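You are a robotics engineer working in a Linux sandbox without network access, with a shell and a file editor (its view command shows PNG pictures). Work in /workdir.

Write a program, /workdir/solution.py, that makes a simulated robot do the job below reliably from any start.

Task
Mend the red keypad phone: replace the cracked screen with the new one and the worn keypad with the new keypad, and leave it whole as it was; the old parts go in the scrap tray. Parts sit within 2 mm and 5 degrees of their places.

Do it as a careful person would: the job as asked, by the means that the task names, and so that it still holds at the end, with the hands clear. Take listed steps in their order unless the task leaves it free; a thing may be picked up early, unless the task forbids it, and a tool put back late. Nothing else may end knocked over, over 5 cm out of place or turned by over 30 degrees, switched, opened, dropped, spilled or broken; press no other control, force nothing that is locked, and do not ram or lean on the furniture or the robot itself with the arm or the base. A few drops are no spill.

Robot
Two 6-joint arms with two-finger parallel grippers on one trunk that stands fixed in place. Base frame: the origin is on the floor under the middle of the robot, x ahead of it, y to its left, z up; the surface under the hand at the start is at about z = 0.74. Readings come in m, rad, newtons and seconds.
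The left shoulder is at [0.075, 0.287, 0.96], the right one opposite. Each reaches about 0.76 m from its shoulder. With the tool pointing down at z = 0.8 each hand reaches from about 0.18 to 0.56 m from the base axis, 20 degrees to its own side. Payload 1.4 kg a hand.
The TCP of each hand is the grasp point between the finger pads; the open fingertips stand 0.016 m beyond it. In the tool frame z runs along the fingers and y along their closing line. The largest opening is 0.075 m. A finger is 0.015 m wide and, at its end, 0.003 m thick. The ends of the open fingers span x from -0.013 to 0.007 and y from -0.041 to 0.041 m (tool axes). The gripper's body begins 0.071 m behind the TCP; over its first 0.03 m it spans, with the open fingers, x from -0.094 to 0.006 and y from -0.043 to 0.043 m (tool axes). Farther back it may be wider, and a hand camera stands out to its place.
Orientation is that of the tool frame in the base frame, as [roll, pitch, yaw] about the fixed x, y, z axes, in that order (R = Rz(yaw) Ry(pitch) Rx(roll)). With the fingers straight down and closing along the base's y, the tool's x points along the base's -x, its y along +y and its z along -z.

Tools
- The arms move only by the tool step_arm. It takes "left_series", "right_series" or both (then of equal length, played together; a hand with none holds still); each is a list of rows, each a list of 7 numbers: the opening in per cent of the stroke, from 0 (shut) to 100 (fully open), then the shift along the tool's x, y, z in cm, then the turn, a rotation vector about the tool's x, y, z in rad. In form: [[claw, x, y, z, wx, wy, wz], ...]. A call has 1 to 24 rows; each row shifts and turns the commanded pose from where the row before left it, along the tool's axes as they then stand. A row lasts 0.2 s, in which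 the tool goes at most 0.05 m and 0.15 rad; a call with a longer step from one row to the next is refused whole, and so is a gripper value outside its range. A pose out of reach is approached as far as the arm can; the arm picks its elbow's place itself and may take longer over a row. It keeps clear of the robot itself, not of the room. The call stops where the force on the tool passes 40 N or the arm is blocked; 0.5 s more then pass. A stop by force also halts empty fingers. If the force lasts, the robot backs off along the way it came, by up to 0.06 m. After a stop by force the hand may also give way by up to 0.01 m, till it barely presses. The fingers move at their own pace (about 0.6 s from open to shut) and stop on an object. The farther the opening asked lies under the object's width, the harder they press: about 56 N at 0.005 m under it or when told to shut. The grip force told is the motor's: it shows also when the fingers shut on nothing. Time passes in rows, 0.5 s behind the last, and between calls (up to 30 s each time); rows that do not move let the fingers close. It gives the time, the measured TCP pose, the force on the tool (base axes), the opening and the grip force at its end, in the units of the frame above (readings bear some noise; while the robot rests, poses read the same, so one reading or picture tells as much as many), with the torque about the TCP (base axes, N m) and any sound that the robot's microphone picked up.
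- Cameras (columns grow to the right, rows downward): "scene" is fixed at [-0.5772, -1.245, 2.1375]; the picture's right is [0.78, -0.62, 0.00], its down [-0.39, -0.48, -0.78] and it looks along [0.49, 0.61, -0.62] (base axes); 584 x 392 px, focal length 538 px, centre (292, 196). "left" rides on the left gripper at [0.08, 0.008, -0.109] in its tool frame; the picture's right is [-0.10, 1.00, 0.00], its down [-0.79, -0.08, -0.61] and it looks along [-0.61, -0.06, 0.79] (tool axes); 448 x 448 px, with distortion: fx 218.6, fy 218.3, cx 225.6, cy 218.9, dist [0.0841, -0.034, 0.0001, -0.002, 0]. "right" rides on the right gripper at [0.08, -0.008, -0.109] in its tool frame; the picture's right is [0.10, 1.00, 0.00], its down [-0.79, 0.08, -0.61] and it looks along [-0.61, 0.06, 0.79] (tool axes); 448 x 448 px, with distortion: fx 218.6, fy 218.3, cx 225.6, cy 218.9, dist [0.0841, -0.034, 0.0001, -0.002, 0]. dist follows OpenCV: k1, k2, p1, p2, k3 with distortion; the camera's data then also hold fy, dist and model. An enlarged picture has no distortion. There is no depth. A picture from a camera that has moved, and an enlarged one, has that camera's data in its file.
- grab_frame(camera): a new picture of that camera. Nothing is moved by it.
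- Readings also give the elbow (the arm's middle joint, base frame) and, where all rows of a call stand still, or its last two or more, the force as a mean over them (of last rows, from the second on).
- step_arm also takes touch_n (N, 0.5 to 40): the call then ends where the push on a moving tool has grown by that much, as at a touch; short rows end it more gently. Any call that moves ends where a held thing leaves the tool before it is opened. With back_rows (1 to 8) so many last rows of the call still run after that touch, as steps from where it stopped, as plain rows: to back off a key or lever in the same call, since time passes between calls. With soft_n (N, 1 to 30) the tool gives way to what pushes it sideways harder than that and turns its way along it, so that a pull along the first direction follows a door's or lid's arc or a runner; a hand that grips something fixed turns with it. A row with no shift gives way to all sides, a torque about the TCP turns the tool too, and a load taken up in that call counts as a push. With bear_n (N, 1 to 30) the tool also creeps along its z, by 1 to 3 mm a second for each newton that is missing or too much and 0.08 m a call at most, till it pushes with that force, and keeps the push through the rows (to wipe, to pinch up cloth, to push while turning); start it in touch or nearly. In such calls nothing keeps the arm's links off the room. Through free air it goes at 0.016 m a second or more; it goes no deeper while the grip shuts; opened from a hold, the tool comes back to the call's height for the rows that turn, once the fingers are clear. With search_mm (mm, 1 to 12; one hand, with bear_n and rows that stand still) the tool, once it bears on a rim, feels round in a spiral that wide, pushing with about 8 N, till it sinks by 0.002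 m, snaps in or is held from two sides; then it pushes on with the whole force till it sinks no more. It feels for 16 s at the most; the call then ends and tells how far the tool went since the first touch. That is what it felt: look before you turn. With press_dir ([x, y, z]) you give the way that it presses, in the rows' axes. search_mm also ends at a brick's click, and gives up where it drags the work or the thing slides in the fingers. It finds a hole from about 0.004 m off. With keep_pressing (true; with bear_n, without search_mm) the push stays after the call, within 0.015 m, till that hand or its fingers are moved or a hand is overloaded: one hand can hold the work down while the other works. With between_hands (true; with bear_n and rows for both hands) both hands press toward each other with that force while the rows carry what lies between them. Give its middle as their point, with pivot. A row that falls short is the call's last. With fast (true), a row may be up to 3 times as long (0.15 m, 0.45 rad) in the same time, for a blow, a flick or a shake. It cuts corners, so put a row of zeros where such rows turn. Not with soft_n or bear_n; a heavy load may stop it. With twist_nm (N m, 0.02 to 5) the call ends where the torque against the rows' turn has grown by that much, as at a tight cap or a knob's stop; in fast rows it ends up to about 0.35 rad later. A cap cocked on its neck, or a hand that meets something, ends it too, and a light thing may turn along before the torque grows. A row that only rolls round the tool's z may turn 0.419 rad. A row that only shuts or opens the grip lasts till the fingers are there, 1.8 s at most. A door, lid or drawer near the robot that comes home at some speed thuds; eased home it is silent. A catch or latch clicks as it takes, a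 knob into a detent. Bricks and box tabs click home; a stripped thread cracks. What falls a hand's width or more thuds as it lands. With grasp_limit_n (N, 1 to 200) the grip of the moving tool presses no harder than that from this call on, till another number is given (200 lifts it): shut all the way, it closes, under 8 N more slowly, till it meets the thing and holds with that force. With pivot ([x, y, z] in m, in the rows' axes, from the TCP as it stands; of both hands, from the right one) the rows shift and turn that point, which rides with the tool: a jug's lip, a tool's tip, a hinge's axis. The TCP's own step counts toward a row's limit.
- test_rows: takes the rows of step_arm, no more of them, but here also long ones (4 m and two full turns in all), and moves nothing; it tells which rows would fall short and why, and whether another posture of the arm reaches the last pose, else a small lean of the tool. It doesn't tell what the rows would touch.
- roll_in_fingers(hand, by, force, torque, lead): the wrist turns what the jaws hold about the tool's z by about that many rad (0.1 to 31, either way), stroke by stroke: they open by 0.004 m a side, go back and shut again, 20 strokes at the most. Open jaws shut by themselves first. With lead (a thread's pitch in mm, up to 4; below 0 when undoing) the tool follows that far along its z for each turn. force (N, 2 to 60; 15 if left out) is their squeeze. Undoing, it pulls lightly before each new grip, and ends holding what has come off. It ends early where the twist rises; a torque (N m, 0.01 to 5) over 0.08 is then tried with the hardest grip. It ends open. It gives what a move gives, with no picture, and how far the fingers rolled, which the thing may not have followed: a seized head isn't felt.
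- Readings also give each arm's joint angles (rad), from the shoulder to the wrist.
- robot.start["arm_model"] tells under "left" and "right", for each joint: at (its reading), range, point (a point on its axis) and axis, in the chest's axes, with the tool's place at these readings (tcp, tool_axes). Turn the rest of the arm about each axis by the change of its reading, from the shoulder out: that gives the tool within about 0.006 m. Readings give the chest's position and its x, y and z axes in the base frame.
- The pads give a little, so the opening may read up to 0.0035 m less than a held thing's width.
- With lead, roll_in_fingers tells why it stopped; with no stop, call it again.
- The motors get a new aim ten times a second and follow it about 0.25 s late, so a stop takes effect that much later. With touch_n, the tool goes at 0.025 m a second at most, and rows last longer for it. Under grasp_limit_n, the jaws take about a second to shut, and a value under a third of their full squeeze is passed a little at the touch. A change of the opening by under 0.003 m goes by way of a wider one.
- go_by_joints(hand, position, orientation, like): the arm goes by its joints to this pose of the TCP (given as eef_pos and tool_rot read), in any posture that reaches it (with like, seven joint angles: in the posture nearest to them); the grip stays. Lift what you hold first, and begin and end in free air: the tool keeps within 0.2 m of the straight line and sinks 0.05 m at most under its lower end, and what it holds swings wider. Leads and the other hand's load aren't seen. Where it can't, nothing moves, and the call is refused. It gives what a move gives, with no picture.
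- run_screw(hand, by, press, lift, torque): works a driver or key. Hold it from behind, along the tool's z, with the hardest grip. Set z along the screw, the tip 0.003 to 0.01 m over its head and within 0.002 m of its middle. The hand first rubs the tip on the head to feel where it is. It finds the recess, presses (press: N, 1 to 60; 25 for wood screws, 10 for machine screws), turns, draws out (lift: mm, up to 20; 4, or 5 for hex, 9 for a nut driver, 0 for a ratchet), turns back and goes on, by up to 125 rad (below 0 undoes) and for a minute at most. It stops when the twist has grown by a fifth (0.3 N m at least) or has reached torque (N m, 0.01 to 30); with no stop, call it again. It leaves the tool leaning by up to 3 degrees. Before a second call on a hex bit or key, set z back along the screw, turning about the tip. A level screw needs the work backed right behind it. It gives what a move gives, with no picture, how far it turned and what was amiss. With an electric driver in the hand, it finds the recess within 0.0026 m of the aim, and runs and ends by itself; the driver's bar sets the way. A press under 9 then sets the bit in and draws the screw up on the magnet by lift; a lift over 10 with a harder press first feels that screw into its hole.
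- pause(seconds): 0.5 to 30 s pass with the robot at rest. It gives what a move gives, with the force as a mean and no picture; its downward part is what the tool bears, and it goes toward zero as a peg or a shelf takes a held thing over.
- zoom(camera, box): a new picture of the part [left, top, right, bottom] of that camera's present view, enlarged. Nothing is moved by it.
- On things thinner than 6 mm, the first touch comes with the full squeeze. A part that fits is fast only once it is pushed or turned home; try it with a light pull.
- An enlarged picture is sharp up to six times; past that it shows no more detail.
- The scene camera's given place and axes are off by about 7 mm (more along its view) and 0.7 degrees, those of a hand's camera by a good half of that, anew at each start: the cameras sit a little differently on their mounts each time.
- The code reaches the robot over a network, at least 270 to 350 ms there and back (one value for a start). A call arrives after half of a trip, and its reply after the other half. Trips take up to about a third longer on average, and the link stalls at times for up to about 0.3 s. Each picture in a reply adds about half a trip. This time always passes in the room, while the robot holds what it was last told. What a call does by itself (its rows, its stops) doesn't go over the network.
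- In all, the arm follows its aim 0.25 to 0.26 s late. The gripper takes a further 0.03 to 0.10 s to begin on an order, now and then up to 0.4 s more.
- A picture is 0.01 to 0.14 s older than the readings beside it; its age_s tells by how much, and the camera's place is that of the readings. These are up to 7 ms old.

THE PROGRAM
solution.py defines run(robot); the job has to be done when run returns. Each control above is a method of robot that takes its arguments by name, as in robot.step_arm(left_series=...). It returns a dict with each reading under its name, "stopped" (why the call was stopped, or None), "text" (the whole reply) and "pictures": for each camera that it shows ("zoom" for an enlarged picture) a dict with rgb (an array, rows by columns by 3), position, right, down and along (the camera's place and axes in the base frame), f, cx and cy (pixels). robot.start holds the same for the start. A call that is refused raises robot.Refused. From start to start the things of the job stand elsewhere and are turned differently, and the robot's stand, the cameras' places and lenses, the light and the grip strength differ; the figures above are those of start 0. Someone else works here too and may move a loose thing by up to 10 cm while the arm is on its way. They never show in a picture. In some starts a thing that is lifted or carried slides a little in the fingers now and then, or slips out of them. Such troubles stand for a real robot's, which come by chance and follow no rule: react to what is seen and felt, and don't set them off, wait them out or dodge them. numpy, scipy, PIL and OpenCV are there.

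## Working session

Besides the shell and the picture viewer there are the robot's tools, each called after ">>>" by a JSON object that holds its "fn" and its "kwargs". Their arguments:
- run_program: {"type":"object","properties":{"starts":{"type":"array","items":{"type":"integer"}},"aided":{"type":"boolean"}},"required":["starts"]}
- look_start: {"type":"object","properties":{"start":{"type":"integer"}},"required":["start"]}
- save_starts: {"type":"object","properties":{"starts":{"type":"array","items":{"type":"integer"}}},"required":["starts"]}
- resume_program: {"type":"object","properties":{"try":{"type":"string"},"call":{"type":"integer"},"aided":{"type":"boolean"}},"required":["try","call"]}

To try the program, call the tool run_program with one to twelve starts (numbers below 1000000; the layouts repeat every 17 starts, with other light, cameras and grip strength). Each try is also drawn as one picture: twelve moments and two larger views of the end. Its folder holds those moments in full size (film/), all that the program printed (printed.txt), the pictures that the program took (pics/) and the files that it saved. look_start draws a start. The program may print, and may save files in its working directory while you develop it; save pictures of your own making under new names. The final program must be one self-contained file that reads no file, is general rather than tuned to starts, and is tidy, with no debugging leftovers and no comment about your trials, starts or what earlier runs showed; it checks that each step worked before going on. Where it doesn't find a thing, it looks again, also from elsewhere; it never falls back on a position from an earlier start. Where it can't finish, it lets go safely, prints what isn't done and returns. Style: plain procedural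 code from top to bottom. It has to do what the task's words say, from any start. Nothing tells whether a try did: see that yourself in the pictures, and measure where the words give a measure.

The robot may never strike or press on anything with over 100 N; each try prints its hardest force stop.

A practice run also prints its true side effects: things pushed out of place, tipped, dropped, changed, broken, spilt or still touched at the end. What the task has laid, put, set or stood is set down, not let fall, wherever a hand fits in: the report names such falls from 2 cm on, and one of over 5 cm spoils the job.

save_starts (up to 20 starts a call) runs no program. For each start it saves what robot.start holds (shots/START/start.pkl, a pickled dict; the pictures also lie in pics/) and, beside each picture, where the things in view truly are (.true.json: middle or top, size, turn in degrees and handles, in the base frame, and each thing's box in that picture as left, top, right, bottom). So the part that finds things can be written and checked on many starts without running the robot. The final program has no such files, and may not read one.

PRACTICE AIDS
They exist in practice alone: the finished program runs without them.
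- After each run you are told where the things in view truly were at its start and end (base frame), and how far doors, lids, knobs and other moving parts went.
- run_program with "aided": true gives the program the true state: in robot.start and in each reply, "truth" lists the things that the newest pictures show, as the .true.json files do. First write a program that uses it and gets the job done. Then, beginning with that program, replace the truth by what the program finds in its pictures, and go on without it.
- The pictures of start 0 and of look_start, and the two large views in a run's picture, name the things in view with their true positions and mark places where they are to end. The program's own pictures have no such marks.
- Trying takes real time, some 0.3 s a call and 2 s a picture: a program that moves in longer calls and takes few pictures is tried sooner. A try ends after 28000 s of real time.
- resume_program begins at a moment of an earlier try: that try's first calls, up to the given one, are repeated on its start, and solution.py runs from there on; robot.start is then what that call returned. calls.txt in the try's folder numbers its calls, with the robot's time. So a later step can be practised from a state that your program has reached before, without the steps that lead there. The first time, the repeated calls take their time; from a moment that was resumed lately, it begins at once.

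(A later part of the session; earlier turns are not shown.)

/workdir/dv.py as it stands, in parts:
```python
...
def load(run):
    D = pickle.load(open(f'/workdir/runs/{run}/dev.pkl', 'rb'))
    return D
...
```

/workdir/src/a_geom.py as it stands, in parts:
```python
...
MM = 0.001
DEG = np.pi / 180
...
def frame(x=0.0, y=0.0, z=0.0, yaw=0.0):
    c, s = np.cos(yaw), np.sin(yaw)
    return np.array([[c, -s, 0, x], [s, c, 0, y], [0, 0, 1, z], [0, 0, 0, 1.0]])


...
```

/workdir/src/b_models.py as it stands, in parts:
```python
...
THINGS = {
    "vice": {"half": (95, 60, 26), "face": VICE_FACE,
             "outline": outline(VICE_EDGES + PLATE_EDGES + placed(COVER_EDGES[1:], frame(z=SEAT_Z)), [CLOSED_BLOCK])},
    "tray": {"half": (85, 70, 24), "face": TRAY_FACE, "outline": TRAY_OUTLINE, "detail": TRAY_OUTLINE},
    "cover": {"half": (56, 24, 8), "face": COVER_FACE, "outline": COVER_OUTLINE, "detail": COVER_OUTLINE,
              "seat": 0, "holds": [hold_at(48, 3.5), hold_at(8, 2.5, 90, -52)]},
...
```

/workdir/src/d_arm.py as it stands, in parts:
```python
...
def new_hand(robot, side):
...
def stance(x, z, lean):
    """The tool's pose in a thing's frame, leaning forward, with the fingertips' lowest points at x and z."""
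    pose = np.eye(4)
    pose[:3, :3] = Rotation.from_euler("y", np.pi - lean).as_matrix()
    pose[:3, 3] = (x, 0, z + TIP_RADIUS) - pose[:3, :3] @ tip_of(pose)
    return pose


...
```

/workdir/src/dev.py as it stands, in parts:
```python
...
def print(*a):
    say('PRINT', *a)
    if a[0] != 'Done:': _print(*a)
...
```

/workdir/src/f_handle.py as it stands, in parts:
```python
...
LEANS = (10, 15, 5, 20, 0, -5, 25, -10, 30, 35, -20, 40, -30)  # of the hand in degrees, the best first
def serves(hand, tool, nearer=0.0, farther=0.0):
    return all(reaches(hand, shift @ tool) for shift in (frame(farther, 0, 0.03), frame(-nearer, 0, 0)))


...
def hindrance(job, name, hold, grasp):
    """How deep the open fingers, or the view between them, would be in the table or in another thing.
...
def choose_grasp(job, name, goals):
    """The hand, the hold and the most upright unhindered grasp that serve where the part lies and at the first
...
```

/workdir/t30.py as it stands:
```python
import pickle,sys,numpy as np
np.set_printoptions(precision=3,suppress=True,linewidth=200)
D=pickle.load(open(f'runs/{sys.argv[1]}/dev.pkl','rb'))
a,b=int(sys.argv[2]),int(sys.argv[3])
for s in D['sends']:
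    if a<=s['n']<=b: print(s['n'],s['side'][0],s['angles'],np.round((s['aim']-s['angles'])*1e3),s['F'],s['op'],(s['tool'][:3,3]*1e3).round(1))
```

```bash
cd /workdir && cat src/c_vision.py src/e_find.py src/dev.py
```

```text
# ---------------------------------------------------------------- fitting outlines to pictures

def camera_pose(shot):
    pose = frame(*shot["position"])
    pose[:3, :3] = Rotation.from_matrix(np.c_[shot["right"], shot["down"], shot["along"]]).as_matrix()
    return pose


def new_picture(shot, eye):
    return {"rgb": shot["rgb"].astype(np.float32), "eye": eye, "f": shot["f"], "solids": [],
            "centre": np.array([shot["cx"], shot["cy"]]) - 0.5, "free": np.ones(shot["rgb"].shape[:2], np.float32)}


def project(picture, points):
    local = apply(inv(picture["eye"]), points)
    return local[..., :2] / np.maximum(local[..., 2:], 1e-3) * picture["f"] + picture["centre"]


def sample(image, pixels):
    flat = pixels.astype(np.float32).reshape(len(pixels), -1, 2)
    return cv2.remap(image, flat[..., 0], flat[..., 1], cv2.INTER_LINEAR).reshape(pixels.shape[:-1] + image.shape[2:])


def in_sight(picture, model, pose):
    """Which pieces of an outline face the camera with nothing solid in between."""
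    eye = picture["eye"][:3, 3]
    clear = ((apply(inv(pose), eye) - model["at"]) * model["outward"]).sum(1) * model["seen"] <= 0
    for owner, box in [(pose, box) for box in model["solids"]] + picture["solids"]:
        start = apply(inv(owner) @ pose, model["at"])
        cuts = (np.array(box)[:, None] * MM - start) / (apply(inv(owner), eye) - start + 1e-12)
        clear &= np.maximum(cuts.min(0).max(1), 0) > cuts.max(0).min(1)
    return clear


def scan_edges(picture, model, pose, reach):
    """Looks across each piece, 'reach' pixels to either side, for the expected step in colour."""
    pixels = project(picture, apply(pose, model["at"]))
    along = project(picture, apply(pose, model["at"] + model["half"])) - pixels
    normal = along[:, ::-1] * (1, -1) / np.maximum(norm(along, axis=1, keepdims=True), 1e-9)
    outward = project(picture, apply(pose, model["at"] + model["outward"])) - pixels
    normal *= np.sign((outward * normal).sum(1, keepdims=True))
    offsets = np.arange(-reach - 5, reach + 6)
    grid = (pixels[:, None, None] + offsets[:, None, None] * normal[:, None, None]
            + np.linspace(-0.85, 0.85, 7)[:, None] * along[:, None, None])
    colour = sample(picture["rgb"], grid).mean(2)
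    free = sample(picture["free"], grid).min(2) > 0.99
    free = free[:, 8:-2] & free[:, 5:-5] & free[:, 2:-8] & in_sight(picture, model, pose)[:, None]

    size = norm(model["steps"], axis=2, keepdims=True)
    ways = model["steps"] / size
    tone = (np.log(colour + 20) @ model["mix"]).swapaxes(1, 2)
    step = tone[..., 7:-3] - tone[..., 3:-7]
    height = ways @ step
    likeness = height / (norm(step, axis=1, keepdims=True) + 1e-6)
    score = np.sqrt(np.clip(height / size / 0.7 - 0.1, 0, 1)) * np.clip((likeness - 0.5) / 0.35, 0, 1)

    slope = ways @ model["mix"] @ gaussian_filter1d(colour, 0.9, axis=1, order=1).swapaxes(1, 2)
    before, here, after = slope[..., 4:-6], slope[..., 5:-5], slope[..., 6:-4]
    peak = (here >= before) & (here > after)
    where = offsets[5:-5] + peak * 0.5 * (before - after) / np.minimum(before - 2 * here + after, -1e-9)
    score = score * peak * [[1], [0.6], [0.6]]
    where = np.take_along_axis(where, score.argmax(1)[:, None], 1)[:, 0]
    return pixels, normal, score.max(1) * free, where, free[:, reach]


def sensitivity(picture, model, pose, normal):
    """Where the pieces lie in the picture, and how far they move across for a change of pose."""
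    points = apply(pose, model["at"])
    pixels = project(picture, points)
    by_shift = np.stack([((project(picture, points + d) - pixels) * normal).sum(1) / 1e-5 for d in np.eye(3) * 1e-5], 1)
    return pixels, np.c_[by_shift, np.cross(points - pose[:3, 3], by_shift)]


def likely_poses(picture, model, guess, shift, turn, pitch):
    """Slides and turns an outline in the guess's plane; gives the few poses where most pieces meet an edge."""
    scale = picture["f"] / norm(guess[:3, 3] - picture["eye"][:3, 3])
    span = abs(model["at"][:, :2]).max()
    reach = int(scale * (1.5 * shift + turn * span)) + 4
    _, normal, score, _, _ = scan_edges(picture, model, guess, reach)
    _, rates = sensitivity(picture, model, guess, normal)
    shifts = np.linspace(-shift, shift, 2 * int(shift / pitch) + 3)
    turns = np.linspace(-turn, turn, 2 * int(turn * span / pitch / 1.5) + 3)
    steps = np.stack(np.meshgrid(shifts, shifts, 0, 0, 0, turns), -1)
    steps = (steps.reshape(-1, 3) @ guess[:3, :3].T).reshape(-1, 6)
    score = cv2.dilate(score.astype(np.float32), np.ones((1, 1 + 2 * round(pitch * scale)), np.uint8))
    score = gaussian_filter1d(score, max(1, pitch * scale), axis=1)
    columns = np.clip(np.rint(steps @ rates.T).astype(int) + reach, 0, 2 * reach)
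    votes = score[np.arange(len(rates)), columns].sum(1)
    poses = []
    while len(poses) < 3 and votes.max() > 0:
        best = steps[votes.argmax()]
        votes[norm((steps - best) * np.repeat([1, span / 2], 3), axis=1) < 4 * pitch] = 0
        poses.append(moved(guess, best))
    return poses


def refine(picture, model, pose, guess, prior, blurs):
    """Draws an outline onto the edges near it. Returns its pose and the share of it that the picture
    bears out, taking the worse of its lengthwise and its crosswise edges."""
    for blur in blurs:
        scanned, normal, score, where, visible = scan_edges(picture, model, pose, int(3 * blur) + 2)
        for _ in range(3):
            pixels, rates = sensitivity(picture, model, pose, normal)
            misses = where - ((pixels - scanned) * normal).sum(1, keepdims=True)
            merits = score * np.exp(-0.5 * (misses / (1.5 * blur)) ** 2)
            miss, merit = misses[np.arange(len(misses)), merits.argmax(1)], merits.max(1)
            weight = merit / (1 + (miss / blur) ** 2) / blur ** 2
            pose = moved(pose, np.linalg.solve(rates.T * weight @ rates + np.diag(prior),
                                               rates.T @ (weight * miss) - prior * gap(pose, guess)))
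    found = np.clip(merit / 0.3, 0, 1) / (1 + (miss / blur / 1.5) ** 4)
    crosswise = abs(model["outward"][:, 1]) < abs(model["outward"][:, 0])
    shares = [found[group].sum() / max(visible[group].sum(), min(12, group.sum() / 2))
              for group in (crosswise, ~crosswise)]
    DEV_refine(pose, found, visible)  # DEV
    return pose, 0.75 * min(shares) + 0.25 * max(shares)


def best(fits):
    return max(fits, key=lambda pose_and_share: pose_and_share[1], default=(None, 0))


def fit(picture, model, guess, shift, rise, tilt, turn):
    """Fits an outline whose pose may be off the guess by about these amounts (mm and degrees)."""
    scale = picture["f"] / norm(guess[:3, 3] - picture["eye"][:3, 3])
    prior = 1 / np.array([shift * MM, shift * MM, rise * MM, tilt * DEG, tilt * DEG, turn * DEG]) ** 2
    pitch = max(shift * MM / 14, 0.7 / scale, 1.2 * model["slack"])
    blurs = np.geomspace(2.2 * max(1, pitch * scale), max(1, model["slack"] * scale), 4)
    starts = [guess] + likely_poses(picture, model, guess, shift * MM, turn * DEG, pitch)
    pose, share = best(refine(picture, model, start, guess, prior, blurs) for start in starts)
    DEV_fit(picture, model, pose, share, guess, (shift, rise, tilt, turn))  # DEV
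    return pose, share


def painted(face, ground, yaw, cell):
    """A thing's rough top view at this yaw, with its mask."""
    radius = int(np.hypot(face[0][0], face[0][2]) / cell) + 1
    rows, columns = np.mgrid[-radius:radius + 1, -radius:radius + 1] * cell
    x, y = rows * np.cos(yaw) + columns * np.sin(yaw), columns * np.cos(yaw) - rows * np.sin(yaw)
    covered = [(x >= x0) & (x <= x1) & (y >= y0) & (y <= y1) for x0, x1, y0, y1, _ in face]
    colours = [ground if patch[4] == GROUND else patch[4] for patch in face]
    image = np.full(x.shape + (3,), colours[0], np.float32)
    for inside, colour in zip(covered, colours):
        image[inside] = colour
    return tones(image, face), np.float32(covered[0] / covered[0].sum())


def tones(image, face):
    """Colours with brightness played down, and as a fourth channel how unlike a thing's hue they are, if it has one."""
    tone, own = np.log(cv2.GaussianBlur(image, (0, 0), 1) + 20), np.log(np.float32(face[1][4]) + 20)
    unlike = np.minimum((tone - own).std(2) / (0.14 + 0.5 * own.std()), 1)
    return np.dstack([tone - 0.65 * tone.mean(2, keepdims=True), min(10 * own.std(), 1.3) * unlike ** 2])


def lookalikes(picture, name, plane, radius):
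    """Poses on a plane, near its origin, where the picture resembles the thing; the most alike first."""
    thing = THINGS[name]
    cell = thing["half"][0] / 15
    count = int(radius / MM / cell) + 30
    grid = np.moveaxis(np.mgrid[-count:count + 1, -count:count + 1, 0:1][..., 0], 0, -1) * cell * MM
    pixels = project(picture, apply(plane, grid + (0, 0, thing["half"][2] * MM)))
    shown = sample(picture["free"], pixels)[..., None]
    view = tones(sample(picture["rgb"], pixels) * shown + np.float32(GROUND) * (1 - shown), thing["face"])
    matches, within = [], abs(grid).max(2) <= radius
    for ground, yaw in itertools.product(GROUNDS if "seat" in thing else [GROUND], range(-180, 180, 12)):
        face, mask = painted(thing["face"], ground, yaw * DEG, cell)
        face -= (face * mask[..., None]).sum((0, 1))
        contrast = (face ** 2 * mask[..., None]).sum()
        spread = cv2.filter2D((view ** 2).sum(2), -1, mask) - (cv2.filter2D(view, -1, mask) ** 2).sum(2)
        common = sum(cv2.filter2D(view[..., k], -1, face[..., k] * mask) for k in range(4))
        match = within * common / np.sqrt(contrast * (spread + 0.2 * contrast))
        peaks = np.argwhere((match > 0.35) & (match == cv2.dilate(match, np.ones((15, 15), np.uint8))))
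        matches += [(match[row, column], plane @ frame(*grid[row, column], yaw * DEG)) for row, column in peaks]
    poses = []
    for _, pose in sorted(matches, key=lambda match: -match[0]):
        if all(norm(gap(pose, other) / ([8 * cell * MM] * 3 + [0.6] * 3)) > 1 for other in poses):
            poses.append(pose)
            DEV_match(_)  # DEV
            if len(poses) == 8:
                break
    return poses


def is_genuine(picture, name, pose):
    """Tells old from new: only the cracked screen is mottled, and only the new keypad has keys of several hues."""
    spots = np.moveaxis(np.mgrid[-19:20, -15:16, 0:1][..., 0], 0, -1) + (0, 0, THINGS[name]["half"][2])
    pixels = project(picture, apply(pose, spots * MM))
    face = np.log(sample(picture["rgb"], pixels) + 20)
    if "keypad" in name:
        DEV_match((face[..., 0] - face[..., 1]).std())  # DEV
        return ((face[..., 0] - face[..., 1]).std() > 0.06) == (name == "new keypad")
    if "screen" in name:
        glass = face[13:33, 6:25].mean(2)
        mottle = (cv2.GaussianBlur(glass, (0, 0), 0.7) - cv2.GaussianBlur(glass, (0, 0), 3)).std()
        DEV_match(mottle)  # DEV
        limit = np.interp(norm(pixels[0, 1] - pixels[0, 0]), (2, 5), (0.04, 0.07))  # cracks blur from afar
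        return (mottle > limit) == (name == "cracked screen")
    return True


def recognise(picture, name, rough):
    """The pose of a thing that lies flat at about this one, and the share of its outline that is seen."""
    model = THINGS[name]["outline"]
    pose, share = fit(picture, model, rough, 6 + THINGS[name]["half"][0] / 8, 15, 5, 8)
    pose, share = fit(picture, model, pose, 6, 10, 4, 3)
    return pose, share * (abs(pose[2, 3] - rough[2, 3]) < 0.035 and is_genuine(picture, name, pose))


def recognise_fallen(picture, name, rough):
    """The same in a close view of a part that may lean on something."""
    model = THINGS[name]["detail"]
    eye, starts = picture["eye"][:3, 3], [rough]
    for tilt, axis in itertools.product((0.35, 0.72), ((1, 0), (-1, 0), (0, 1), (0, -1))):
        middle = eye + (rough[:3, 3] - eye) * (TABLE_Z + 0.01 + 0.02 * tilt - eye[2]) / (rough[2, 3] - eye[2])
        starts += lookalikes(picture, name, moved(frame(*middle), tilt * np.r_[0, 0, 0, axis, 0]), 0.025)[:2]
    poses = [fit(picture, model, start, 8, 15, 10, 18)[0] for start in starts]
    pose, share = best(fit(picture, model, pose, 3, 10, 8, 3) for pose in poses)
    say('fallen?', name, round(share, 2), gap(pose, rough) * 1e3)  # DEV
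    return pose, share * (abs(pose[2, 3] - rough[2, 3]) < 0.035 and is_genuine(picture, name, pose))


# ---------------------------------------------------------------- finding things

CARRY_HEIGHT = 0.047  # of the fingertips: just over the phone
SEARCH_PATTERN = [(0, 0), (-0.08, 0), (0, 0.1), (0, -0.1), (0.08, 0)] + [(-0.05, y) for y in (0.22, -0.22, 0.45, -0.45)]
SEARCH_ROOM = [(-1, -0.36, -1), (0.06, 0.36, 1)]  # round the vice: keeps off the walls and what stands behind it
TRUNK_EDGE = (0.156, 0.874)  # x and z of the upper front edge of the slab that bears the arms


def reaches(hand, tool):
    """Whether the tool can take this pose, with its camera and its body clear of the trunk and the table."""
    bulges = apply(tool, [hand["mount"][:3, 3], (0, 0.085, -0.09), (0, -0.085, -0.09)])
    clear = (norm(np.maximum(bulges[:, [0, 2]] - TRUNK_EDGE, 0), axis=1) > 0.035) & (bulges[:, 2] > TABLE_Z + 0.042)
    return clear.all() and norm(solve(hand, tool, hand["at"])[1]) < 1e-4


def side_sign(hand):
    return 1 if hand["side"] == "left" else -1


def travel(hand, goal, clearance):
    """Up, across and down to the goal, with the fingertips at least this high over the table on the way."""
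    stops = [raised(tool, max(0, clearance - tip_height(tool))) for tool in (hand["tool"], goal)]
    stops = [stop for stop, end in zip(stops, (hand["tool"], goal)) if stop[2, 3] - end[2, 3] > 3 * MM]
    move(hand, *stops, goal, pace=0.02 if hand["held"] else 0.035)


def withdraw(hand):
    rest = frame(0.27, 0.33 * side_sign(hand), TABLE_Z) @ stance(0, 0.14, 15 * DEG)
    if norm(gap(rest, hand["tool"])[:3]) > 0.03:
        travel(hand, rest, 0.09)


def make_room(job, hand):
    for other in job["hands"]:
        if other is not hand:
            withdraw(other)


def viewpoint(hand, spot, height):
    """A pose of the tool from which its camera has this spot in clear view."""
    for lean in np.array([15, 5, 25, 35]) * DEG:
        tool = frame(spot[0], spot[1], TABLE_Z) @ stance(0.04 - height * np.tan(lean + 12 * DEG), height, lean)
        if reaches(hand, tool):
            return tool
    return None


def look_around(hand, name, spot, radius):
    """A thing's pose if it is to be seen within this radius of a spot, else None."""
    picture = snap(hand, corners(frame(*spot), (-radius / MM,) * 2 + (0,), (radius / MM,) * 2 + (0,)))
    roughs = lookalikes(picture, name, frame(*spot), radius)
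    pose, share = best([recognise(picture, name, rough) for rough in roughs])
    if share < 0.9 and "seat" in THINGS[name]:
        pose, share = None, 0
        for rough in roughs[:6]:
            if share < 0.9:
                close_view = snap(hand, corners(rough, *box_of(name, 12)))
                pose, share = best([(pose, share), recognise_fallen(close_view, name, rough)])
    say('look_around', name, hand['side'], spot * 1e3, round(radius, 3), None if share < 0.72 else gap(pose, frame(*spot)) * 1e3, round(share, 2))  # DEV
    return pose if share > (0.78 if "seat" in THINGS[name] else 0.72) else None


def holders(job):
    return [hand for hand in job["hands"] if hand["held"]]


def locate(job, name):
    """A thing's pose. If that is not known, looks from one viewpoint after another round its likeliest place."""
    if name not in job["lost"]:
        return job["places"][name]
    for height, (x, y) in itertools.product((0.14, 0.08), SEARCH_PATTERN):
        spot = job["places"][name][:3, 3] + (x, y, 0)
        near = np.clip(spot, *(job["places"]["vice"][:3, 3] + SEARCH_ROOM))
        height = CARRY_HEIGHT if holders(job) else height
        for hand in holders(job) or sorted(job["hands"], key=lambda hand: -side_sign(hand) * spot[1]):
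            tool = viewpoint(hand, near, height)
            if tool is not None:
                make_room(job, hand)
                hand["grip"] = 0 if hand["held"] else STROKE
                travel(hand, tool, min(height, 0.09))
                pose = look_around(hand, name, spot, 0.13 + THINGS[name]["half"][0] * MM)
                if pose is not None:
                    job["places"][name] = pose
                    job["lost"].remove(name)
                    return pose
                break
    raise LookupError("the %s is nowhere to be seen" % name)


def sight(job, hand, name):
    """A close look at a thing where it was last seen, and if it is gone from there wider ones."""
    model, guess = THINGS[name]["detail"], job["places"][name]
    for shift, rises, afresh in ((10, [0], False), (28, range(-12, 13, 6), False), (10, [0], True)):
        if afresh:
            guess = look_around(hand, name, guess[:3, 3], 0.11 + THINGS[name]["half"][0] * MM)
        if guess is not None:
            picture = snap(hand, corners(guess, *box_of(name, shift + 4)))
            picture["solids"] = [(job["places"]["vice"], VICE_BLOCKS[0])]
            pose, share = best(fit(picture, model, guess @ frame(z=rise * MM), shift, 6, 3, 5) for rise in rises)
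            pose, share = fit(picture, model, pose, 3, 4, 3, 2)
            say('sight', name, round(share, 2), gap(pose, guess) * 1e3)  # DEV
            expected = norm(gap(pose, guess) / np.repeat([3 * MM, 3 * DEG], 3)) < 1
            if share > (0.58 if expected else 0.72) and is_genuine(picture, name, pose):
                job["places"][name] = pose
                return pose
    job["lost"].add(name)
    raise RuntimeError("the %s is not where it was" % name)


def seat_of(job, name):
    return job["places"]["vice"] @ frame(THINGS[name]["seat"] * MM, 0, SEAT_Z)


def see_held(hand):
    """Finds how the held part now lies in the fingers; it may have slid or swung in them."""
    name = hand["held"]
    model, guess = THINGS[name]["detail"], hand["tool"] @ hand["load"]
    picture = snap(hand, corners(guess, *box_of(name, 9)))
    pose, share = fit(picture, model, guess, 3, 3, 5, 3)
    if share < 0.8:
        hinge = hand["tool"] @ frame(*HEEL)
        swung = [moved(hinge, np.r_[0, 0, 0, hinge[:3, 1] * swing * DEG]) @ inv(hinge) @ guess
                 for swing in (0, -8, 8, -16, 16, -25, 25)]
        pose, share = best([(pose, share)] + [fit(picture, model, start, 10, 5, 6, 4) for start in swung])
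    pose, share = fit(picture, model, pose, 2, 2, 4, 2)
    say('held', name, round(share, 2), gap(pose, guess) * 1e3)  # DEV
    if share < 0.65:
        raise RuntimeError("the %s cannot be made out in the fingers" % name)
    hand["load"] = inv(hand["tool"]) @ pose


def solids_of(name, pose):
    return [(pose, box) for box in (COVER_BARS if name == "cover" else [box_of(name, 1)])]


def phone_outline(job):
    """The vice and the phone as far as it is put together."""
    poses = {name: inv(job["places"]["vice"]) @ job["places"][name] for name in job["fitted"]}
    if "cover" in poses:
        return outline(VICE_EDGES + JAW_EDGES + placed(COVER_EDGES, frame(z=SEAT_Z)), [CLOSED_BLOCK])
    marks = placed(NEW_KEYPAD_MARKS, poses["new keypad"]) if "new keypad" in poses else []
    parts = [np.add(box_of(name, 0.5), (THINGS[name]["seat"], 0, 28.5)) for name in poses]
    return outline(VICE_EDGES + JAW_EDGES + CIRCUIT_EDGES + marks, [PHONE_BLOCK] + parts)


def see_phone(job, hand, loose=None):
    """Corrects the hand's readings by a look at the phone in its vice, past any held or loose part."""
    vice = job["places"]["vice"]
    if hand["held"]:
        see_held(hand)
    picture = snap(hand, corners(vice, (-70, -32, 20), (100, 32, 30)))
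    if hand["held"]:
        picture["solids"] = solids_of(hand["held"], hand["tool"] @ hand["load"])
    if loose:
        picture["solids"] = solids_of(loose, job["places"][loose])
    model = phone_outline(job)
    seen, share = fit(picture, model, vice, 6, 4, 2, 2)
    if share < 0.7:
        seen, share = best([(seen, share)] + [fit(picture, model, raised(vice, rise * MM), 25, 8, 4, 6)
                                              for rise in (0, -8, 8)])
    seen, share = fit(picture, model, seen, 3, 4, 2, 1)
    say('phone', round(share, 2), gap(seen, vice) * 1e3)  # DEV
    if share < 0.5:
        raise RuntimeError("the phone cannot be made out")
    correct_reading(hand, seen, vice)


def survey(job):
    """Settles where the cameras sit and where the phone stands."""
    for hand in job["hands"]:
        withdraw(hand)
        for shift in ((0, 0.05), (0.08, -0.03), (0.06, 0.05), None):
            if find_mount(hand):
                break
            if shift is None:
                raise RuntimeError("the %s camera does not make out its fingers" % hand["side"])
            move(hand, frame(shift[0], shift[1] * side_sign(hand)) @ hand["tool"])
    locate(job, "vice")
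    for count, hand in enumerate(sorted(job["hands"], key=lambda hand: abs(hand["tool"][1, 3]))):
        make_room(job, hand)
        vice = job["places"]["vice"]
        tool = viewpoint(hand, vice[:3, 3], 0.08)
        if tool is None:
            raise RuntimeError("the phone is beyond the %s hand's reach" % hand["side"])
        travel(hand, tool, 0.08)
        seen = look_around(hand, "vice", np.r_[vice[:2, 3], TABLE_Z], 0.12)
        if seen is None:
            raise RuntimeError("the phone cannot be made out from near")
        if count == 0:
            level = levelled(seen, TABLE_Z)
            drift = gap(hand["tool"], level @ inv(seen) @ hand["tool"])
            job["places"]["vice"] = frame(*drift[:2]) @ level
        correct_reading(hand, seen, job["places"]["vice"])
    for name in job["fitted"]:
        job["places"][name] = seat_of(job, name)
    for name, side in (("tray", 0.28), ("new screen", -0.22), ("new keypad", -0.22)):
        job["places"][name] = frame(0, side) @ job["places"]["vice"]  # only where the search for it begins



# ======== DEV ========
import pickle, time, traceback, os
np.set_printoptions(precision=1, suppress=True, linewidth=220)
DEV = dict(pics=[], fits=[], sends=[], nudges=[], n=0, truth={}, t=0, verbose=False)
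def say(*a):
    with open('log.txt', 'a') as f: _print(f"[{DEV['n']} {DEV['t']:.0f}s]", *a, file=f)
_print = print
def print(*a):
    say('PRINT', *a)
    if a[0] != 'Done:': _print(*a)
_persist = persist
def persist(job, step, *a):
    DEV['tag'] = ' '.join((step.__name__,) + a); return _persist(job, step, *a)
REF = {}
def DEV_match(v): pass
def DEV_refine(pose, found, visible): REF[id(pose)] = (found > 0.5, visible)
def DEV_fit(picture, model, pose, share, guess, prior):
    found, visible = REF[id(pose)]; REF.clear()
    picture.setdefault('fits', []).append(dict(model=model, pose=pose, share=share, found=found, visible=visible, guess=guess, prior=prior, eye=picture['eye'], solids=list(picture['solids'])))
def DEV_snap(hand, picture):
    picture.update(n=DEV['n'], side=hand['side'], tool=hand['tool'].copy(), opening=hand['opening'], truth=dict(DEV['truth']), tag=DEV.get('tag'), eye0=picture['eye'].copy())
    DEV['pics'].append(picture)
    for p in DEV['pics'][:-6]:
        if p['rgb'].dtype != np.uint8: p['rgb'] = p['rgb'].astype(np.uint8); p['free'] = p['free'].astype(np.uint8)
KNOWN = ('left', 'right', 'chest', 't:')
def DEV_send(hand, reply, rows):
    s = hand['side']
    DEV['sends'].append(dict(n=DEV['n'], side=s, aim=hand['aim'].copy(), angles=hand['angles'].copy(), tool=hand['tool'].copy(), F=reply[s + '_wrist_force'], op=hand['opening']))
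    if DEV['verbose']: say('   send', s, rows, 'heel', apply(hand['tool'], HEEL) * 1e3, 'lag', (hand['aim'] - hand['angles']) * 1e3, 'F', reply[s + '_wrist_force'], 'op', hand['opening'], reply[s + '_grip_force'])
def DEV_follow(hand, way, aim, last, n, free):
    DEV.setdefault('follows', []).append(dict(n=DEV['n'], side=hand['side'], way=way, aim=aim, goal=last, angles=hand['angles'].copy(), rows=n, free=free, held=hand['held']))
def DEV_nudge(hand, step, before):
    DEV['nudges'].append(dict(n=DEV['n'], side=hand['side'], step=step, got=hand['angles'] - before, lag=hand['aim'] - hand['angles']))
class Spy:
    def __init__(self, robot):
        self.robot = robot; self.start = robot.start; self.Refused = robot.Refused; self.note(robot.start)
    def note(self, r):
        DEV['t'] = r.get('t', DEV['t'])
        for t in r.get('truth') or []: DEV['truth'][t['name']] = t
    def __getattr__(self, name):
        def f(**kw):
            r = getattr(self.robot, name)(**kw); DEV['n'] += 1; self.note(r)
            extra = [l for l in r['text'].split('\n') if not l.startswith(KNOWN) and (name != 'zoom' or 'heard' in l)]
            if extra or r.get('stopped'): say('REPLY', name, extra, r.get('stopped'))
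            return r
        return f
def true_pose(name):
    t = DEV['truth'][name]; return frame(t['centre'][0], t['centre'][1], t['foot_top_z'][0], (t['yaw'] + 90) * DEG)
def scene_zoom(robot, X, k=6):
    sc = DEV.setdefault('scene', robot.start['pictures'].get('scene'))
    u = project(new_picture(sc, camera_pose(sc)), X); w, h = 292 / k, 196 / k
    u = np.clip(u, [w, h], [584 - w, 392 - h])
    robot.zoom(camera='scene', box=[float(v) for v in (u[0] - w, u[1] - h, u[0] + w, u[1] + h)])
_run = run
def run(robot):
    t0 = time.time(); c0 = time.process_time()
    try: _run(Spy(robot))
    except Exception as e: say(traceback.format_exc()); _print('EXC', repr(e))
    finally:
        for p in DEV['pics']: p['rgb'] = cv2.imencode('.png', p['rgb'].astype(np.uint8))[1]; p['free'] = cv2.imencode('.png', p['free'].astype(np.uint8))[1]
        DEV.pop('scene', None); pickle.dump(DEV, open('dev.pkl', 'wb'))
        say('real', round(time.time() - t0), 'cpu', round(time.process_time() - c0))
```

```bash
cd /workdir && cat t61.py; ls runs/027_start68 runs/027_start68/film; python3 t30.py 027_start68 125 165 | head -60
```

```text
import dv
from dv import *
import json,glob,time
class R: pass
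OUT=[]
dv.say=lambda *a: OUT.append(f"{a[2][0]}{'X' if a[3] else ''}{a[4]}/{a[5]}") if a[0]=='choose' else None
for n in range(17):
    r=R(); r.start=pickle.load(open(f'shots/{n}/start.pkl','rb'))
    T={}
    for f in glob.glob(f'shots/{n}/pics/*.true.json'):
        j=json.load(open(f)); j=j if isinstance(j,list) else j.get('things',j)
        for t in j: T[t['name']]=t
    hands=[new_hand(r,'left'),new_hand(r,'right')]
    def P(nm): return true_pose(T,nm)
    if 'phone vice' not in T or 'scrap tray' not in T or 'new screen' not in T or 'new keypad' not in T: print(n,'missing'); continue
    vice=levelled(P('phone vice'),.74); tray=levelled(P('scrap tray'),.74); park=vice@frame(-.01,.107)
    S,K=vice@frame(.0255,0,.029),vice@frame(-.0255,0,.029)
    lean=lambda p,a: moved(p,np.r_[0,0,0,a,0,0])
    jobs=[('cover',vice@frame(0,0,.029),[]),('worn keypad',K,[tray@frame(.018,0,.004)]),('cracked screen',S,[tray@frame(-.042,0,.004)]),
      ('new screen',P('new screen'),[S]),('new keypad',P('new keypad'),[K]),('cover',park,[vice@frame(0,0,.029)]),
      ('cracked screen',vice@frame(.023,.043,.01,-.19),[tray@frame(-.042,0,.004)]),('new screen',vice@frame(.023,-.043,.01,-.1),[S]),
      ('worn keypad',lean(vice@frame(-.025,.03,.024),-.85),[tray@frame(.018,0,.004)]),('new keypad',lean(vice@frame(-.03,-.03,.023),.73),[K]),('cover',lean(vice@frame(0,.03,.024),-.63),[])]
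    del OUT[:]; t=time.time()
    for name,a,b in jobs:
        job={'hands':hands,'places':{'vice':vice,'tray':tray,'cover':park,name:a},'lost':set(),'failed grasps':[]}
        try: h,hold,g=choose_grasp(job,name,b); OUT[-1]+='' if not hold['crosswise'] else f"({(a@g@h['mount'])[1,3]-vice[1,3]:.2f})"
        except RuntimeError: OUT.append('none')
    print(n,' '.join(OUT),round(time.time()-t))
runs/027_start68:
calls.txt
dev.pkl
film
film.png
log.txt
pics
printed.txt
solution.py

runs/027_start68/film:
00_0s.png
01_49s.png
02_89s.png
03_137s.png
04_199s.png
05_283s.png
06_392s.png
07_543s.png
08_747s.png
09_874s.png
10_1022s.png
11_1137s.png
126 r [ 1.08   0.946  1.19   0.866  1.495 -0.522] [  5.   8.  15. -16.  12.   5.] [0.0, -0.2, 0.4] 0.0409 [289.4 109.1 789.8]
128 r [ 1.081  0.992  1.23   0.782  1.496 -0.525] [  4.  15.  11. -20.  12.  -5.] [-0.9, -1.9, 3.4] 0.0409 [288.7 108.2 759.7]
129 r [ 1.08   0.993  1.23   0.782  1.494 -0.524] [  4.  14.  12. -20.  14.  -6.] [-1.1, -1.6, 2.0] 0.0581 [288.5 108.3 759.5]
130 r [ 1.08   0.948  1.189  0.87   1.496 -0.525] [  5. -30.  -1.   4.  12.  -5.] [1.4, 1.9, -0.7] 0.0581 [289.1 108.4 789.2]
133 r [-0.137 -0.245  2.364  0.783  1.541 -0.133] [ -5. -13. -12.  10.  -8.  -7.] [2.6, -0.3, -1.7] 0.0581 [ 268.8 -329.4  896.1]
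134 l [0.538 0.634 1.852 0.848 1.442 0.522] [  4.  10.   8. -17. -13.   4.] [1.0, -0.8, 0.6] 0.0522 [289.9 110.  791.4]
136 l [0.552 0.673 1.859 0.796 1.43  0.531] [  6.  13.   3. -12.  -9.   3.] [-0.4, 0.8, 1.2] 0.0522 [287.8 103.8 776. ]
138 l [0.553 0.712 1.864 0.756 1.433 0.529] [  6.  10.   3. -12.   9.   4.] [-0.8, 1.2, 0.8] 0.0522 [287.3 104.3 761.6]
140 l [0.553 0.711 1.866 0.754 1.433 0.53 ] [ 5. 11.  2. -9.  9.  4.] [-0.8, 1.4, 1.2] 0.0353 [287.4 104.1 761.5]
141 l [0.553 0.679 1.852 0.803 1.433 0.53 ] [  5. -25.  -6.  10.   8.   3.] [2.6, 0.1, -1.9] 0.0353 [287.8 103.9 775.7]
143 l [0.785 0.78  1.588 0.909 1.394 0.768] [  6.   9.  10. -16. -12.   6.] [0.3, -0.3, 0.7] 0.0353 [272.4   1.7 789.1]
145 l [0.787 0.834 1.613 0.83  1.392 0.77 ] [  4.  25.   4. -26. -10.   4.] [-0.4, 0.6, 3.7] 0.0353 [270.9   1.8 762.4]
146 l [0.787 0.834 1.613 0.826 1.392 0.769] [  4.  25.   4. -22. -10.   5.] [1.2, 0.7, 3.8] 0.0522 [271.7   1.1 762.2]
147 l [0.786 0.767 1.595 0.911 1.391 0.769] [  5. -21. -12.   8.  -9.   6.] [0.4, 1.1, -1.4] 0.0522 [271.4   1.9 792.4]
149 l [0.787 0.782 1.571 0.948 1.395 0.764] [  4.  14.   1. -11.   7.  -5.] [0.1, 0.1, 1.4] 0.0522 [270.1   3.6 793.4]
151 l [0.787 0.817 1.582 0.899 1.394 0.766] [ 4. 15. -1. -9. 11.  6.] [-0.4, -0.9, 0.6] 0.0522 [270.6   2.8 776.8]
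153 l [0.788 0.854 1.582 0.871 1.394 0.768] [  3.  10.  -2. -17.  12.   5.] [-0.5, 1.3, 0.3] 0.0522 [269.8   3.2 762.7]
155 l [0.789 0.854 1.581 0.871 1.395 0.768] [  3.  10.  -1. -17.  12.   5.] [-1.7, 0.8, 1.4] 0.0353 [269.7   3.  762.5]
156 l [0.787 0.817 1.576 0.913 1.394 0.767] [  4. -20. -12.  12.  12.   6.] [0.9, -1.0, -1.8] 0.0353 [269.9   3.3 778.5]
158 l [0.791 0.784 1.592 0.913 1.392 0.771] [  3.  11.  -1. -13. -12.   2.] [-1.1, 0.8, 0.6] 0.0353 [268.8   2.2 787.6]
160 l [0.786 0.84  1.606 0.84  1.388 0.766] [  0.  25.   1. -29.  -8.  -5.] [-1.5, 0.7, 3.7] 0.0353 [270.1   2.6 762. ]
161 l [0.786 0.84  1.605 0.83  1.372 0.766] [  1.  25.   3. -18.   8.  -5.] [-0.3, 0.0, 5.0] 0.0522 [270.6  -1.4 762.6]
162 l [0.787 0.776 1.588 0.908 1.372 0.766] [ -1. -22. -14.  16.   8.  -5.] [0.8, -1.1, -2.2] 0.0522 [270.4  -1.9 791.6]
164 l [0.787 0.789 1.559 0.951 1.393 0.765] [ -0.   8.   9. -14.  12.  -4.] [1.1, -1.3, 0.9] 0.0522 [271.5   1.9 793.2]
```

```bash
cd /workdir && ./pr 027_start68 | sed -n 1,45p; python3 t30.py 027_start68 54 70; cat x3.py
```

```text
[9 18s] look_around vice right [420. -1. 740.] 0.225 [-18. 8.5 0.9 4.3 23.6 41.5] 0.98
[11 23s] look_around vice right [402. 7.5 740. ] 0.12 [ 4.1 -0.8 -0.6 -3.7 17.7 39.3] 0.96
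[14 34s] look_around vice left [407.8 7.1 740. ] 0.12 [ -7. 5.5 0.3 11.6 48.4 -16.1] 0.84
[14 34s] PRINT Done: find the phone
[16 42s] look_around tray left [407.8 287.1 740. ] 0.215 [ -8.3 -3.5 -1.5 8. -64.2 -2701.9] 1.0
[16 42s] choose cover left False 10 0 -4.7 -6.0
[18 49s] phone 0.85 [ 0.9 0.2 -0.5 -16.1 -6.1 5. ]
[19 49s] sight cover 1.0 [-0. 0. -0.1 0.9 -2.7 0.1]
[19 49s] miss [ -0.1 1.7 -31.3 -16.3 -7. 3.3]
[21 53s] sight cover 1.0 [ 1.4 1.1 -0.3 -1.7 -4.3 3.9]
[21 53s] miss [ 2.6 0.2 -13.5 -7.1 -7.3 6.2]
[23 56s] sight cover 1.0 [ 0. -0. -0.1 -0.1 3.8 1.6]
[23 56s] miss [ 0.1 0.3 -0.9 -0.2 4.4 1. ]
[25 59s] sight cover 1.0 [-0. -0.1 0.2 -1.2 -0.2 -1. ]
[25 59s] miss [-0.1 0.3 0.4 0.3 6.3 0. ]
[27 64s] REPLY step_arm ['heard: pop'] None
[28 64s] held cover 1.02 [ 0. -0.4 0.1 -0.6 -0.3 0.5]
[28 64s] picked cover 0.0469
[30 69s] held cover 1.01 [-0. 0. 0. 0.3 0.7 -0.6]
[31 72s] set down cover [ 0.6 -0.8 -1.1 -2.1 -2.3 1. ]
[34 76s] sight cover 0.99 [ 0.9 -0.4 -0.2 -3.3 -8. 2.8]
[34 76s] PRINT Done: take the cover off
[34 76s] choose worn keypad left False 10 0 -4.0 -4.4
[36 82s] phone 0.85 [ 0.2 1.2 -0.1 1.5 3.5 -1.2]
[37 82s] sight worn keypad 0.95 [-0.6 0. 0.9 4.4 2.3 1.8]
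[37 82s] miss [ 0.1 0.7 -29.5 7.3 7.9 -0.5]
[39 86s] sight worn keypad 0.97 [ 1.5 1.4 0.1 -1.1 0.2 5. ]
[39 86s] miss [ 0.5 0.2 -13.8 -0.1 0.4 1.7]
[41 89s] sight worn keypad 0.98 [-0.1 -0.1 0.2 -1.7 -0.7 -0.7]
[41 89s] miss [ 0.1 0.4 -0.4 -2.2 -0.7 0.9]
[44 94s] held worn keypad 0.98 [ 0.2 -0.5 0.2 -6.3 -1.9 -2.6]
[44 94s] picked worn keypad 0.035
[47 104s] PRINT INJECT scrap worn keypad [-37.0, 239.0, 44.0]
[47 104s] PRINT Trying again: the worn keypad is not in the fingers
[54 112s] fallen? worn keypad 1.0 [ 9.8 -0.5 -9.7 -25.1 20.6 3126.9]
[54 112s] look_around worn keypad left [361.2 244.4 752. ] 0.154 [ 3.3 -2.1 -9.7 -16.4 -13. 404.3] 1.0
[54 112s] PRINT Done: scrap the worn keypad
[54 112s] choose cracked screen left False 10 0 -2.9 -3.1
[56 137s] phone 0.89 [-0.4 -3.1 -0.1 -4.5 0.3 0.9]
[57 137s] sight cracked screen 1.0 [-0.1 0. 0.2 -0.2 3.1 -0.2]
[57 137s] miss [ 0.1 -2.3 -30.8 -1.2 1.9 -1.4]
[59 141s] sight cracked screen 1.0 [-0.3 -0.1 0. -1.7 0.4 -0.7]
[59 141s] miss [ -0.5 -0.3 -15.3 -2.2 -0.9 0.6]
[61 144s] sight cracked screen 1.0 [ 0.1 -0.1 0.2 0.4 -1.1 0.1]
[61 144s] miss [-0.1 -0.1 -1.4 -0. 0. -3.8]
55 l [0.627 0.919 1.123 0.987 1.633 0.613] [  5.  13. -13.  12.  -5.   5.] [-4.1, 1.0, 0.1] 0.0522 [430.8   7.6 818.6]
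58 l [0.629 0.948 1.133 0.951 1.63  0.613] [  5.  10.  12. -17.  -7.   8.] [0.1, -0.3, 1.0] 0.0522 [431.6   8.2 803.2]
60 l [0.63  0.963 1.161 0.906 1.631 0.618] [  4.  13.   9. -15.  -9.   3.] [0.0, 0.3, 1.3] 0.0522 [431.3   7.9 789.5]
62 l [0.63  0.964 1.16  0.906 1.631 0.618] [  4.  12.  14. -21.  -9.   3.] [-0.4, 0.0, 1.2] 0.0522 [431.2   7.9 789.2]
64 l [0.63  0.964 1.173 0.892 1.63  0.618] [ 4. 12.  2. -9. -8.  3.] [-0.9, -1.0, 0.8] 0.0522 [430.5   8.1 786.3]
66 l [0.63  0.965 1.157 0.906 1.632 0.617] [  3.  11.  -3.   4. -10. -10.] [-5.1, 2.9, -0.4] 0.0522 [431.7   7.4 789.7]
68 l [0.63  0.965 1.159 0.904 1.63  0.607] [  3.  11.  13. -17.  -8.  -3.] [3.2, -1.4, 1.5] 0.0522 [431.7   7.5 789.5]
70 l [0.63  0.965 1.168 0.903 1.63  0.616] [  3.  11.   6. -16.  -8.   7.] [2.1, -1.6, 0.8] 0.0522 [429.4   8.7 787.3]

# ======== DEV ======== fault injection: let a part fall during its carry
_carry = carry
DROPPED = set()
def carry(job, hand, pose):
    tag = DEV['tag']; goal = pose @ inv(hand['load'])
    if tag not in DROPPED and norm(gap(goal, hand['tool'])[:2]) > 0.08:
        DROPPED.add(tag)
        rng = np.random.default_rng(int(abs(hand['angles']).sum() * 1e6))
        if rng.random() < 0.6:
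            share = max(0, rng.uniform(-0.3, 1.0))
            mid = moved(hand['tool'], gap(goal, hand['tool']) * share)
            travel(hand, raised(mid, max(0, CARRY_HEIGHT - tip_height(mid))), CARRY_HEIGHT)
            set_grip(hand, hand['opening'] + 0.006); set_grip(hand, 0)
            print('INJECT', tag, (apply(inv(job['places']['vice']), (hand['tool'] @ hand['load'])[:3, 3]) * 1e3).round().tolist())
            check_hold(job, hand)
    _carry(job, hand, pose)
```

View /workdir/runs/027_start68/film.png

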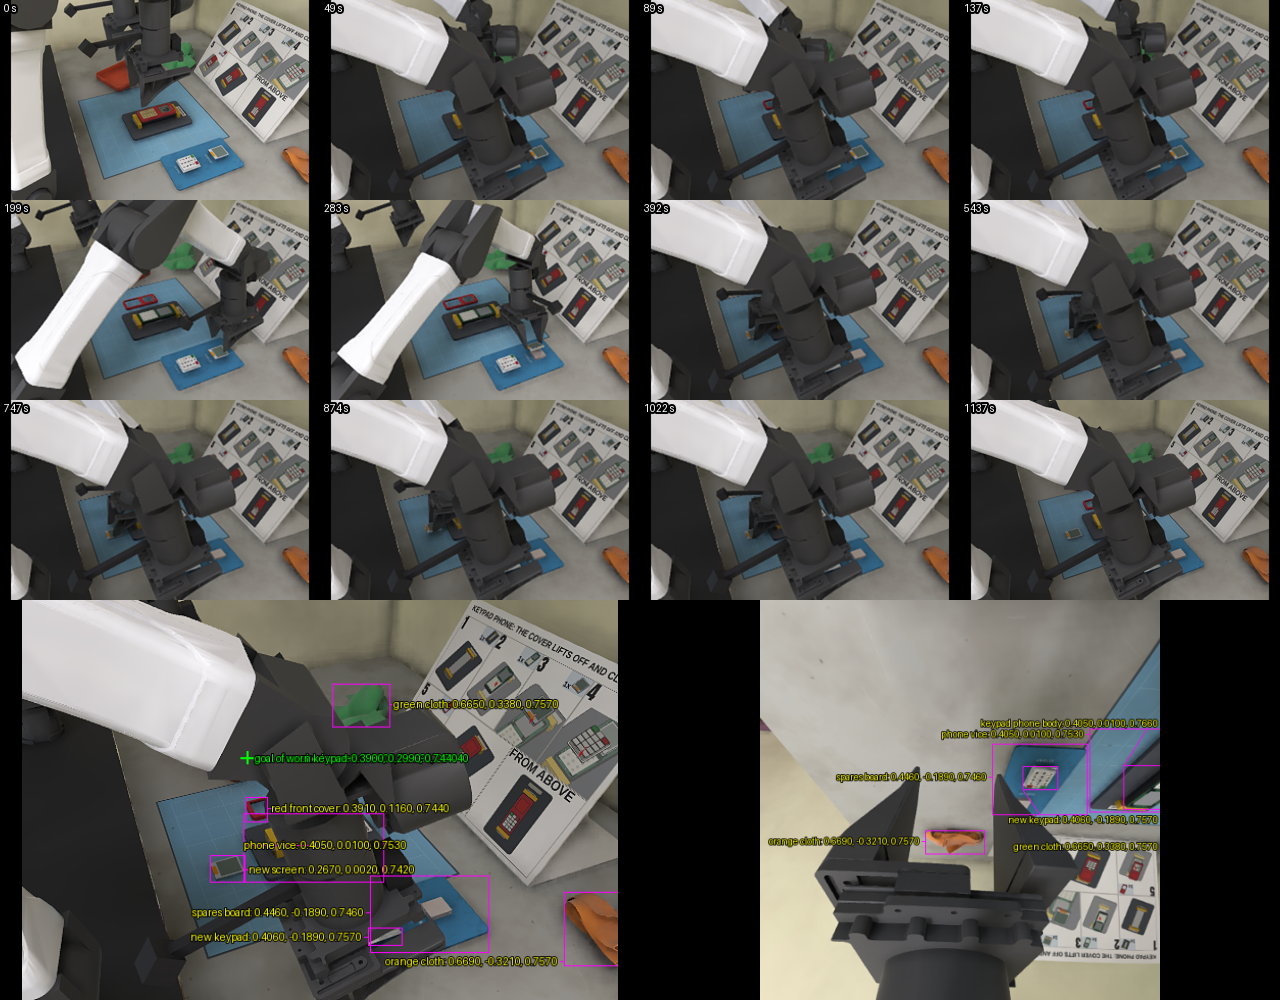

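```bash
cd /workdir && cat > t62.py <<'E'
import dv
from dv import *
class R: pass
r=R(); r.start=pickle.load(open('shots/0/start.pkl','rb'))
hands=[new_hand(r,'left'),new_hand(r,'right')]
vice=frame(.4078,.0071,.74); S=vice@frame(.0255,0,.029)
job={'hands':hands,'places':{'vice':vice,'cover':vice@frame(-.01,.107),'new screen':vice@frame(-.137,0,.003)},'lost':set(),'failed grasps':[]}
dv.say=lambda *a: print(*a)
choose_grasp(job,'new screen',[S])
hold=THINGS['new screen']['holds'][0]
for lean in LEANS:
  g=hold["pose"] @ stance(np.copysign(3 * MM, -lean - 1), 0, lean * DEG)
  print(lean,[(serves(h,job['places']['new screen']@g,.01,.022),serves(h,S@g,.01,.022)) for h in hands],hindrance(job,'new screen',hold,g))
E
python3 t62.py; cat dv.py | head -30; sed -n 128,146p runs/027_start68/calls.txt | cut -c1-200
```

```text
choose new screen left False 10 1 -5.8 -5.9
10 [(False, True), (False, True)] -0.005905166865462386
15 [(False, True), (False, True)] -0.005714938448377449
5 [(False, True), (False, True)] -0.006
20 [(False, True), (False, True)] -0.005531445884115138
0 [(False, False), (False, False)] -0.006
-5 [(False, False), (True, False)] -0.005915127438397283
25 [(False, True), (False, True)] -0.00535608566188539
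-10 [(True, False), (True, False)] -0.005835467170525743
30 [(False, True), (False, True)] -0.005190192378864755
35 [(False, True), (False, True)] -0.005035028583105894
-20 [(True, False), (True, False)] -0.005694164284202774
40 [(False, True), (False, True)] -0.004891775164785228
-30 [(True, False), (True, False)] -0.005580384757729373
"""offline helpers on dev.pkl"""
import pickle, glob, sys
src = ''.join(open(f).read() for f in sorted(glob.glob('/workdir/src/[a-h]_*.py')))
LAST = {}
REF={}; MATCH=[]
def DEV_match(v): MATCH.append(round(float(v),3))
def DEV_refine(pose,found,visible): REF[id(pose)]=(found>0.5,visible)
def DEV_fit(picture, model, pose, share, guess, prior): LAST.update(model=model, pose=pose, share=share, found=REF[id(pose)][0], visible=REF[id(pose)][1], guess=guess, prior=prior, eye=picture['eye']); REF.clear(); ALL.append(dict(LAST)); del ALL[:-50]
ALL=[]
def DEV_snap(*a): pass
def say(*a): pass
exec(src)
np.set_printoptions(precision=2, suppress=True, linewidth=200)
def load(run):
    D = pickle.load(open(f'/workdir/runs/{run}/dev.pkl', 'rb'))
    return D
def pic(p):
    p = dict(p); p['rgb'] = cv2.imdecode(p['rgb'], -1).astype(np.float32); p['free'] = cv2.imdecode(p['free'], -1).astype(np.float32); return p
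def drawfit(img, p, f, k=1):
    p = dict(p, eye=f.get('eye', p['eye'])); m = f['model']
    a = project(p, apply(f['pose'], m['at'] - 0.6*m['half'])); b = project(p, apply(f['pose'], m['at'] + 0.6*m['half']))
    for u, v, fo, vi in zip(a, b, f['found'], f['visible']):
        if vi or fo: cv2.line(img, tuple(np.int32(((u+.5)*k-.5)*16)), tuple(np.int32(((v+.5)*k-.5)*16)), (0,255,0) if fo else (255,0,255), 1, cv2.LINE_AA, 4)
def show(p, k=1, fits=None, label=True):
    img = cv2.resize(p['rgb'].astype(np.uint8), None, fx=k, fy=k, interpolation=cv2.INTER_CUBIC)
    if fits is None:
        fits = {id(f['model']): f for f in p.get('fits', [])}.values()
    for f in fits: drawfit(img, p, f, k)
    if label: cv2.putText(img, f"{p['n']} {p['side']} {p.get('tag')}", (4, 14), 0, 0.45, (255,255,0), 1, cv2.LINE_AA)
    return img
128 298.4 s step_arm
129 299.8 s step_arm
130 302.5 s step_arm
131 302.8 s zoom
132 309.4 s step_arm
133 310.9 s step_arm
134 315.0 s step_arm
135 315.3 s zoom
136 318.1 s step_arm
137 318.4 s zoom
138 321.1 s step_arm
139 321.5 s zoom
140 323.8 s step_arm
141 326.6 s step_arm
142 327.0 s zoom
143 331.9 s step_arm
144 332.3 s zoom
145 335.6 s step_arm
146 337.1 s step_arm
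```

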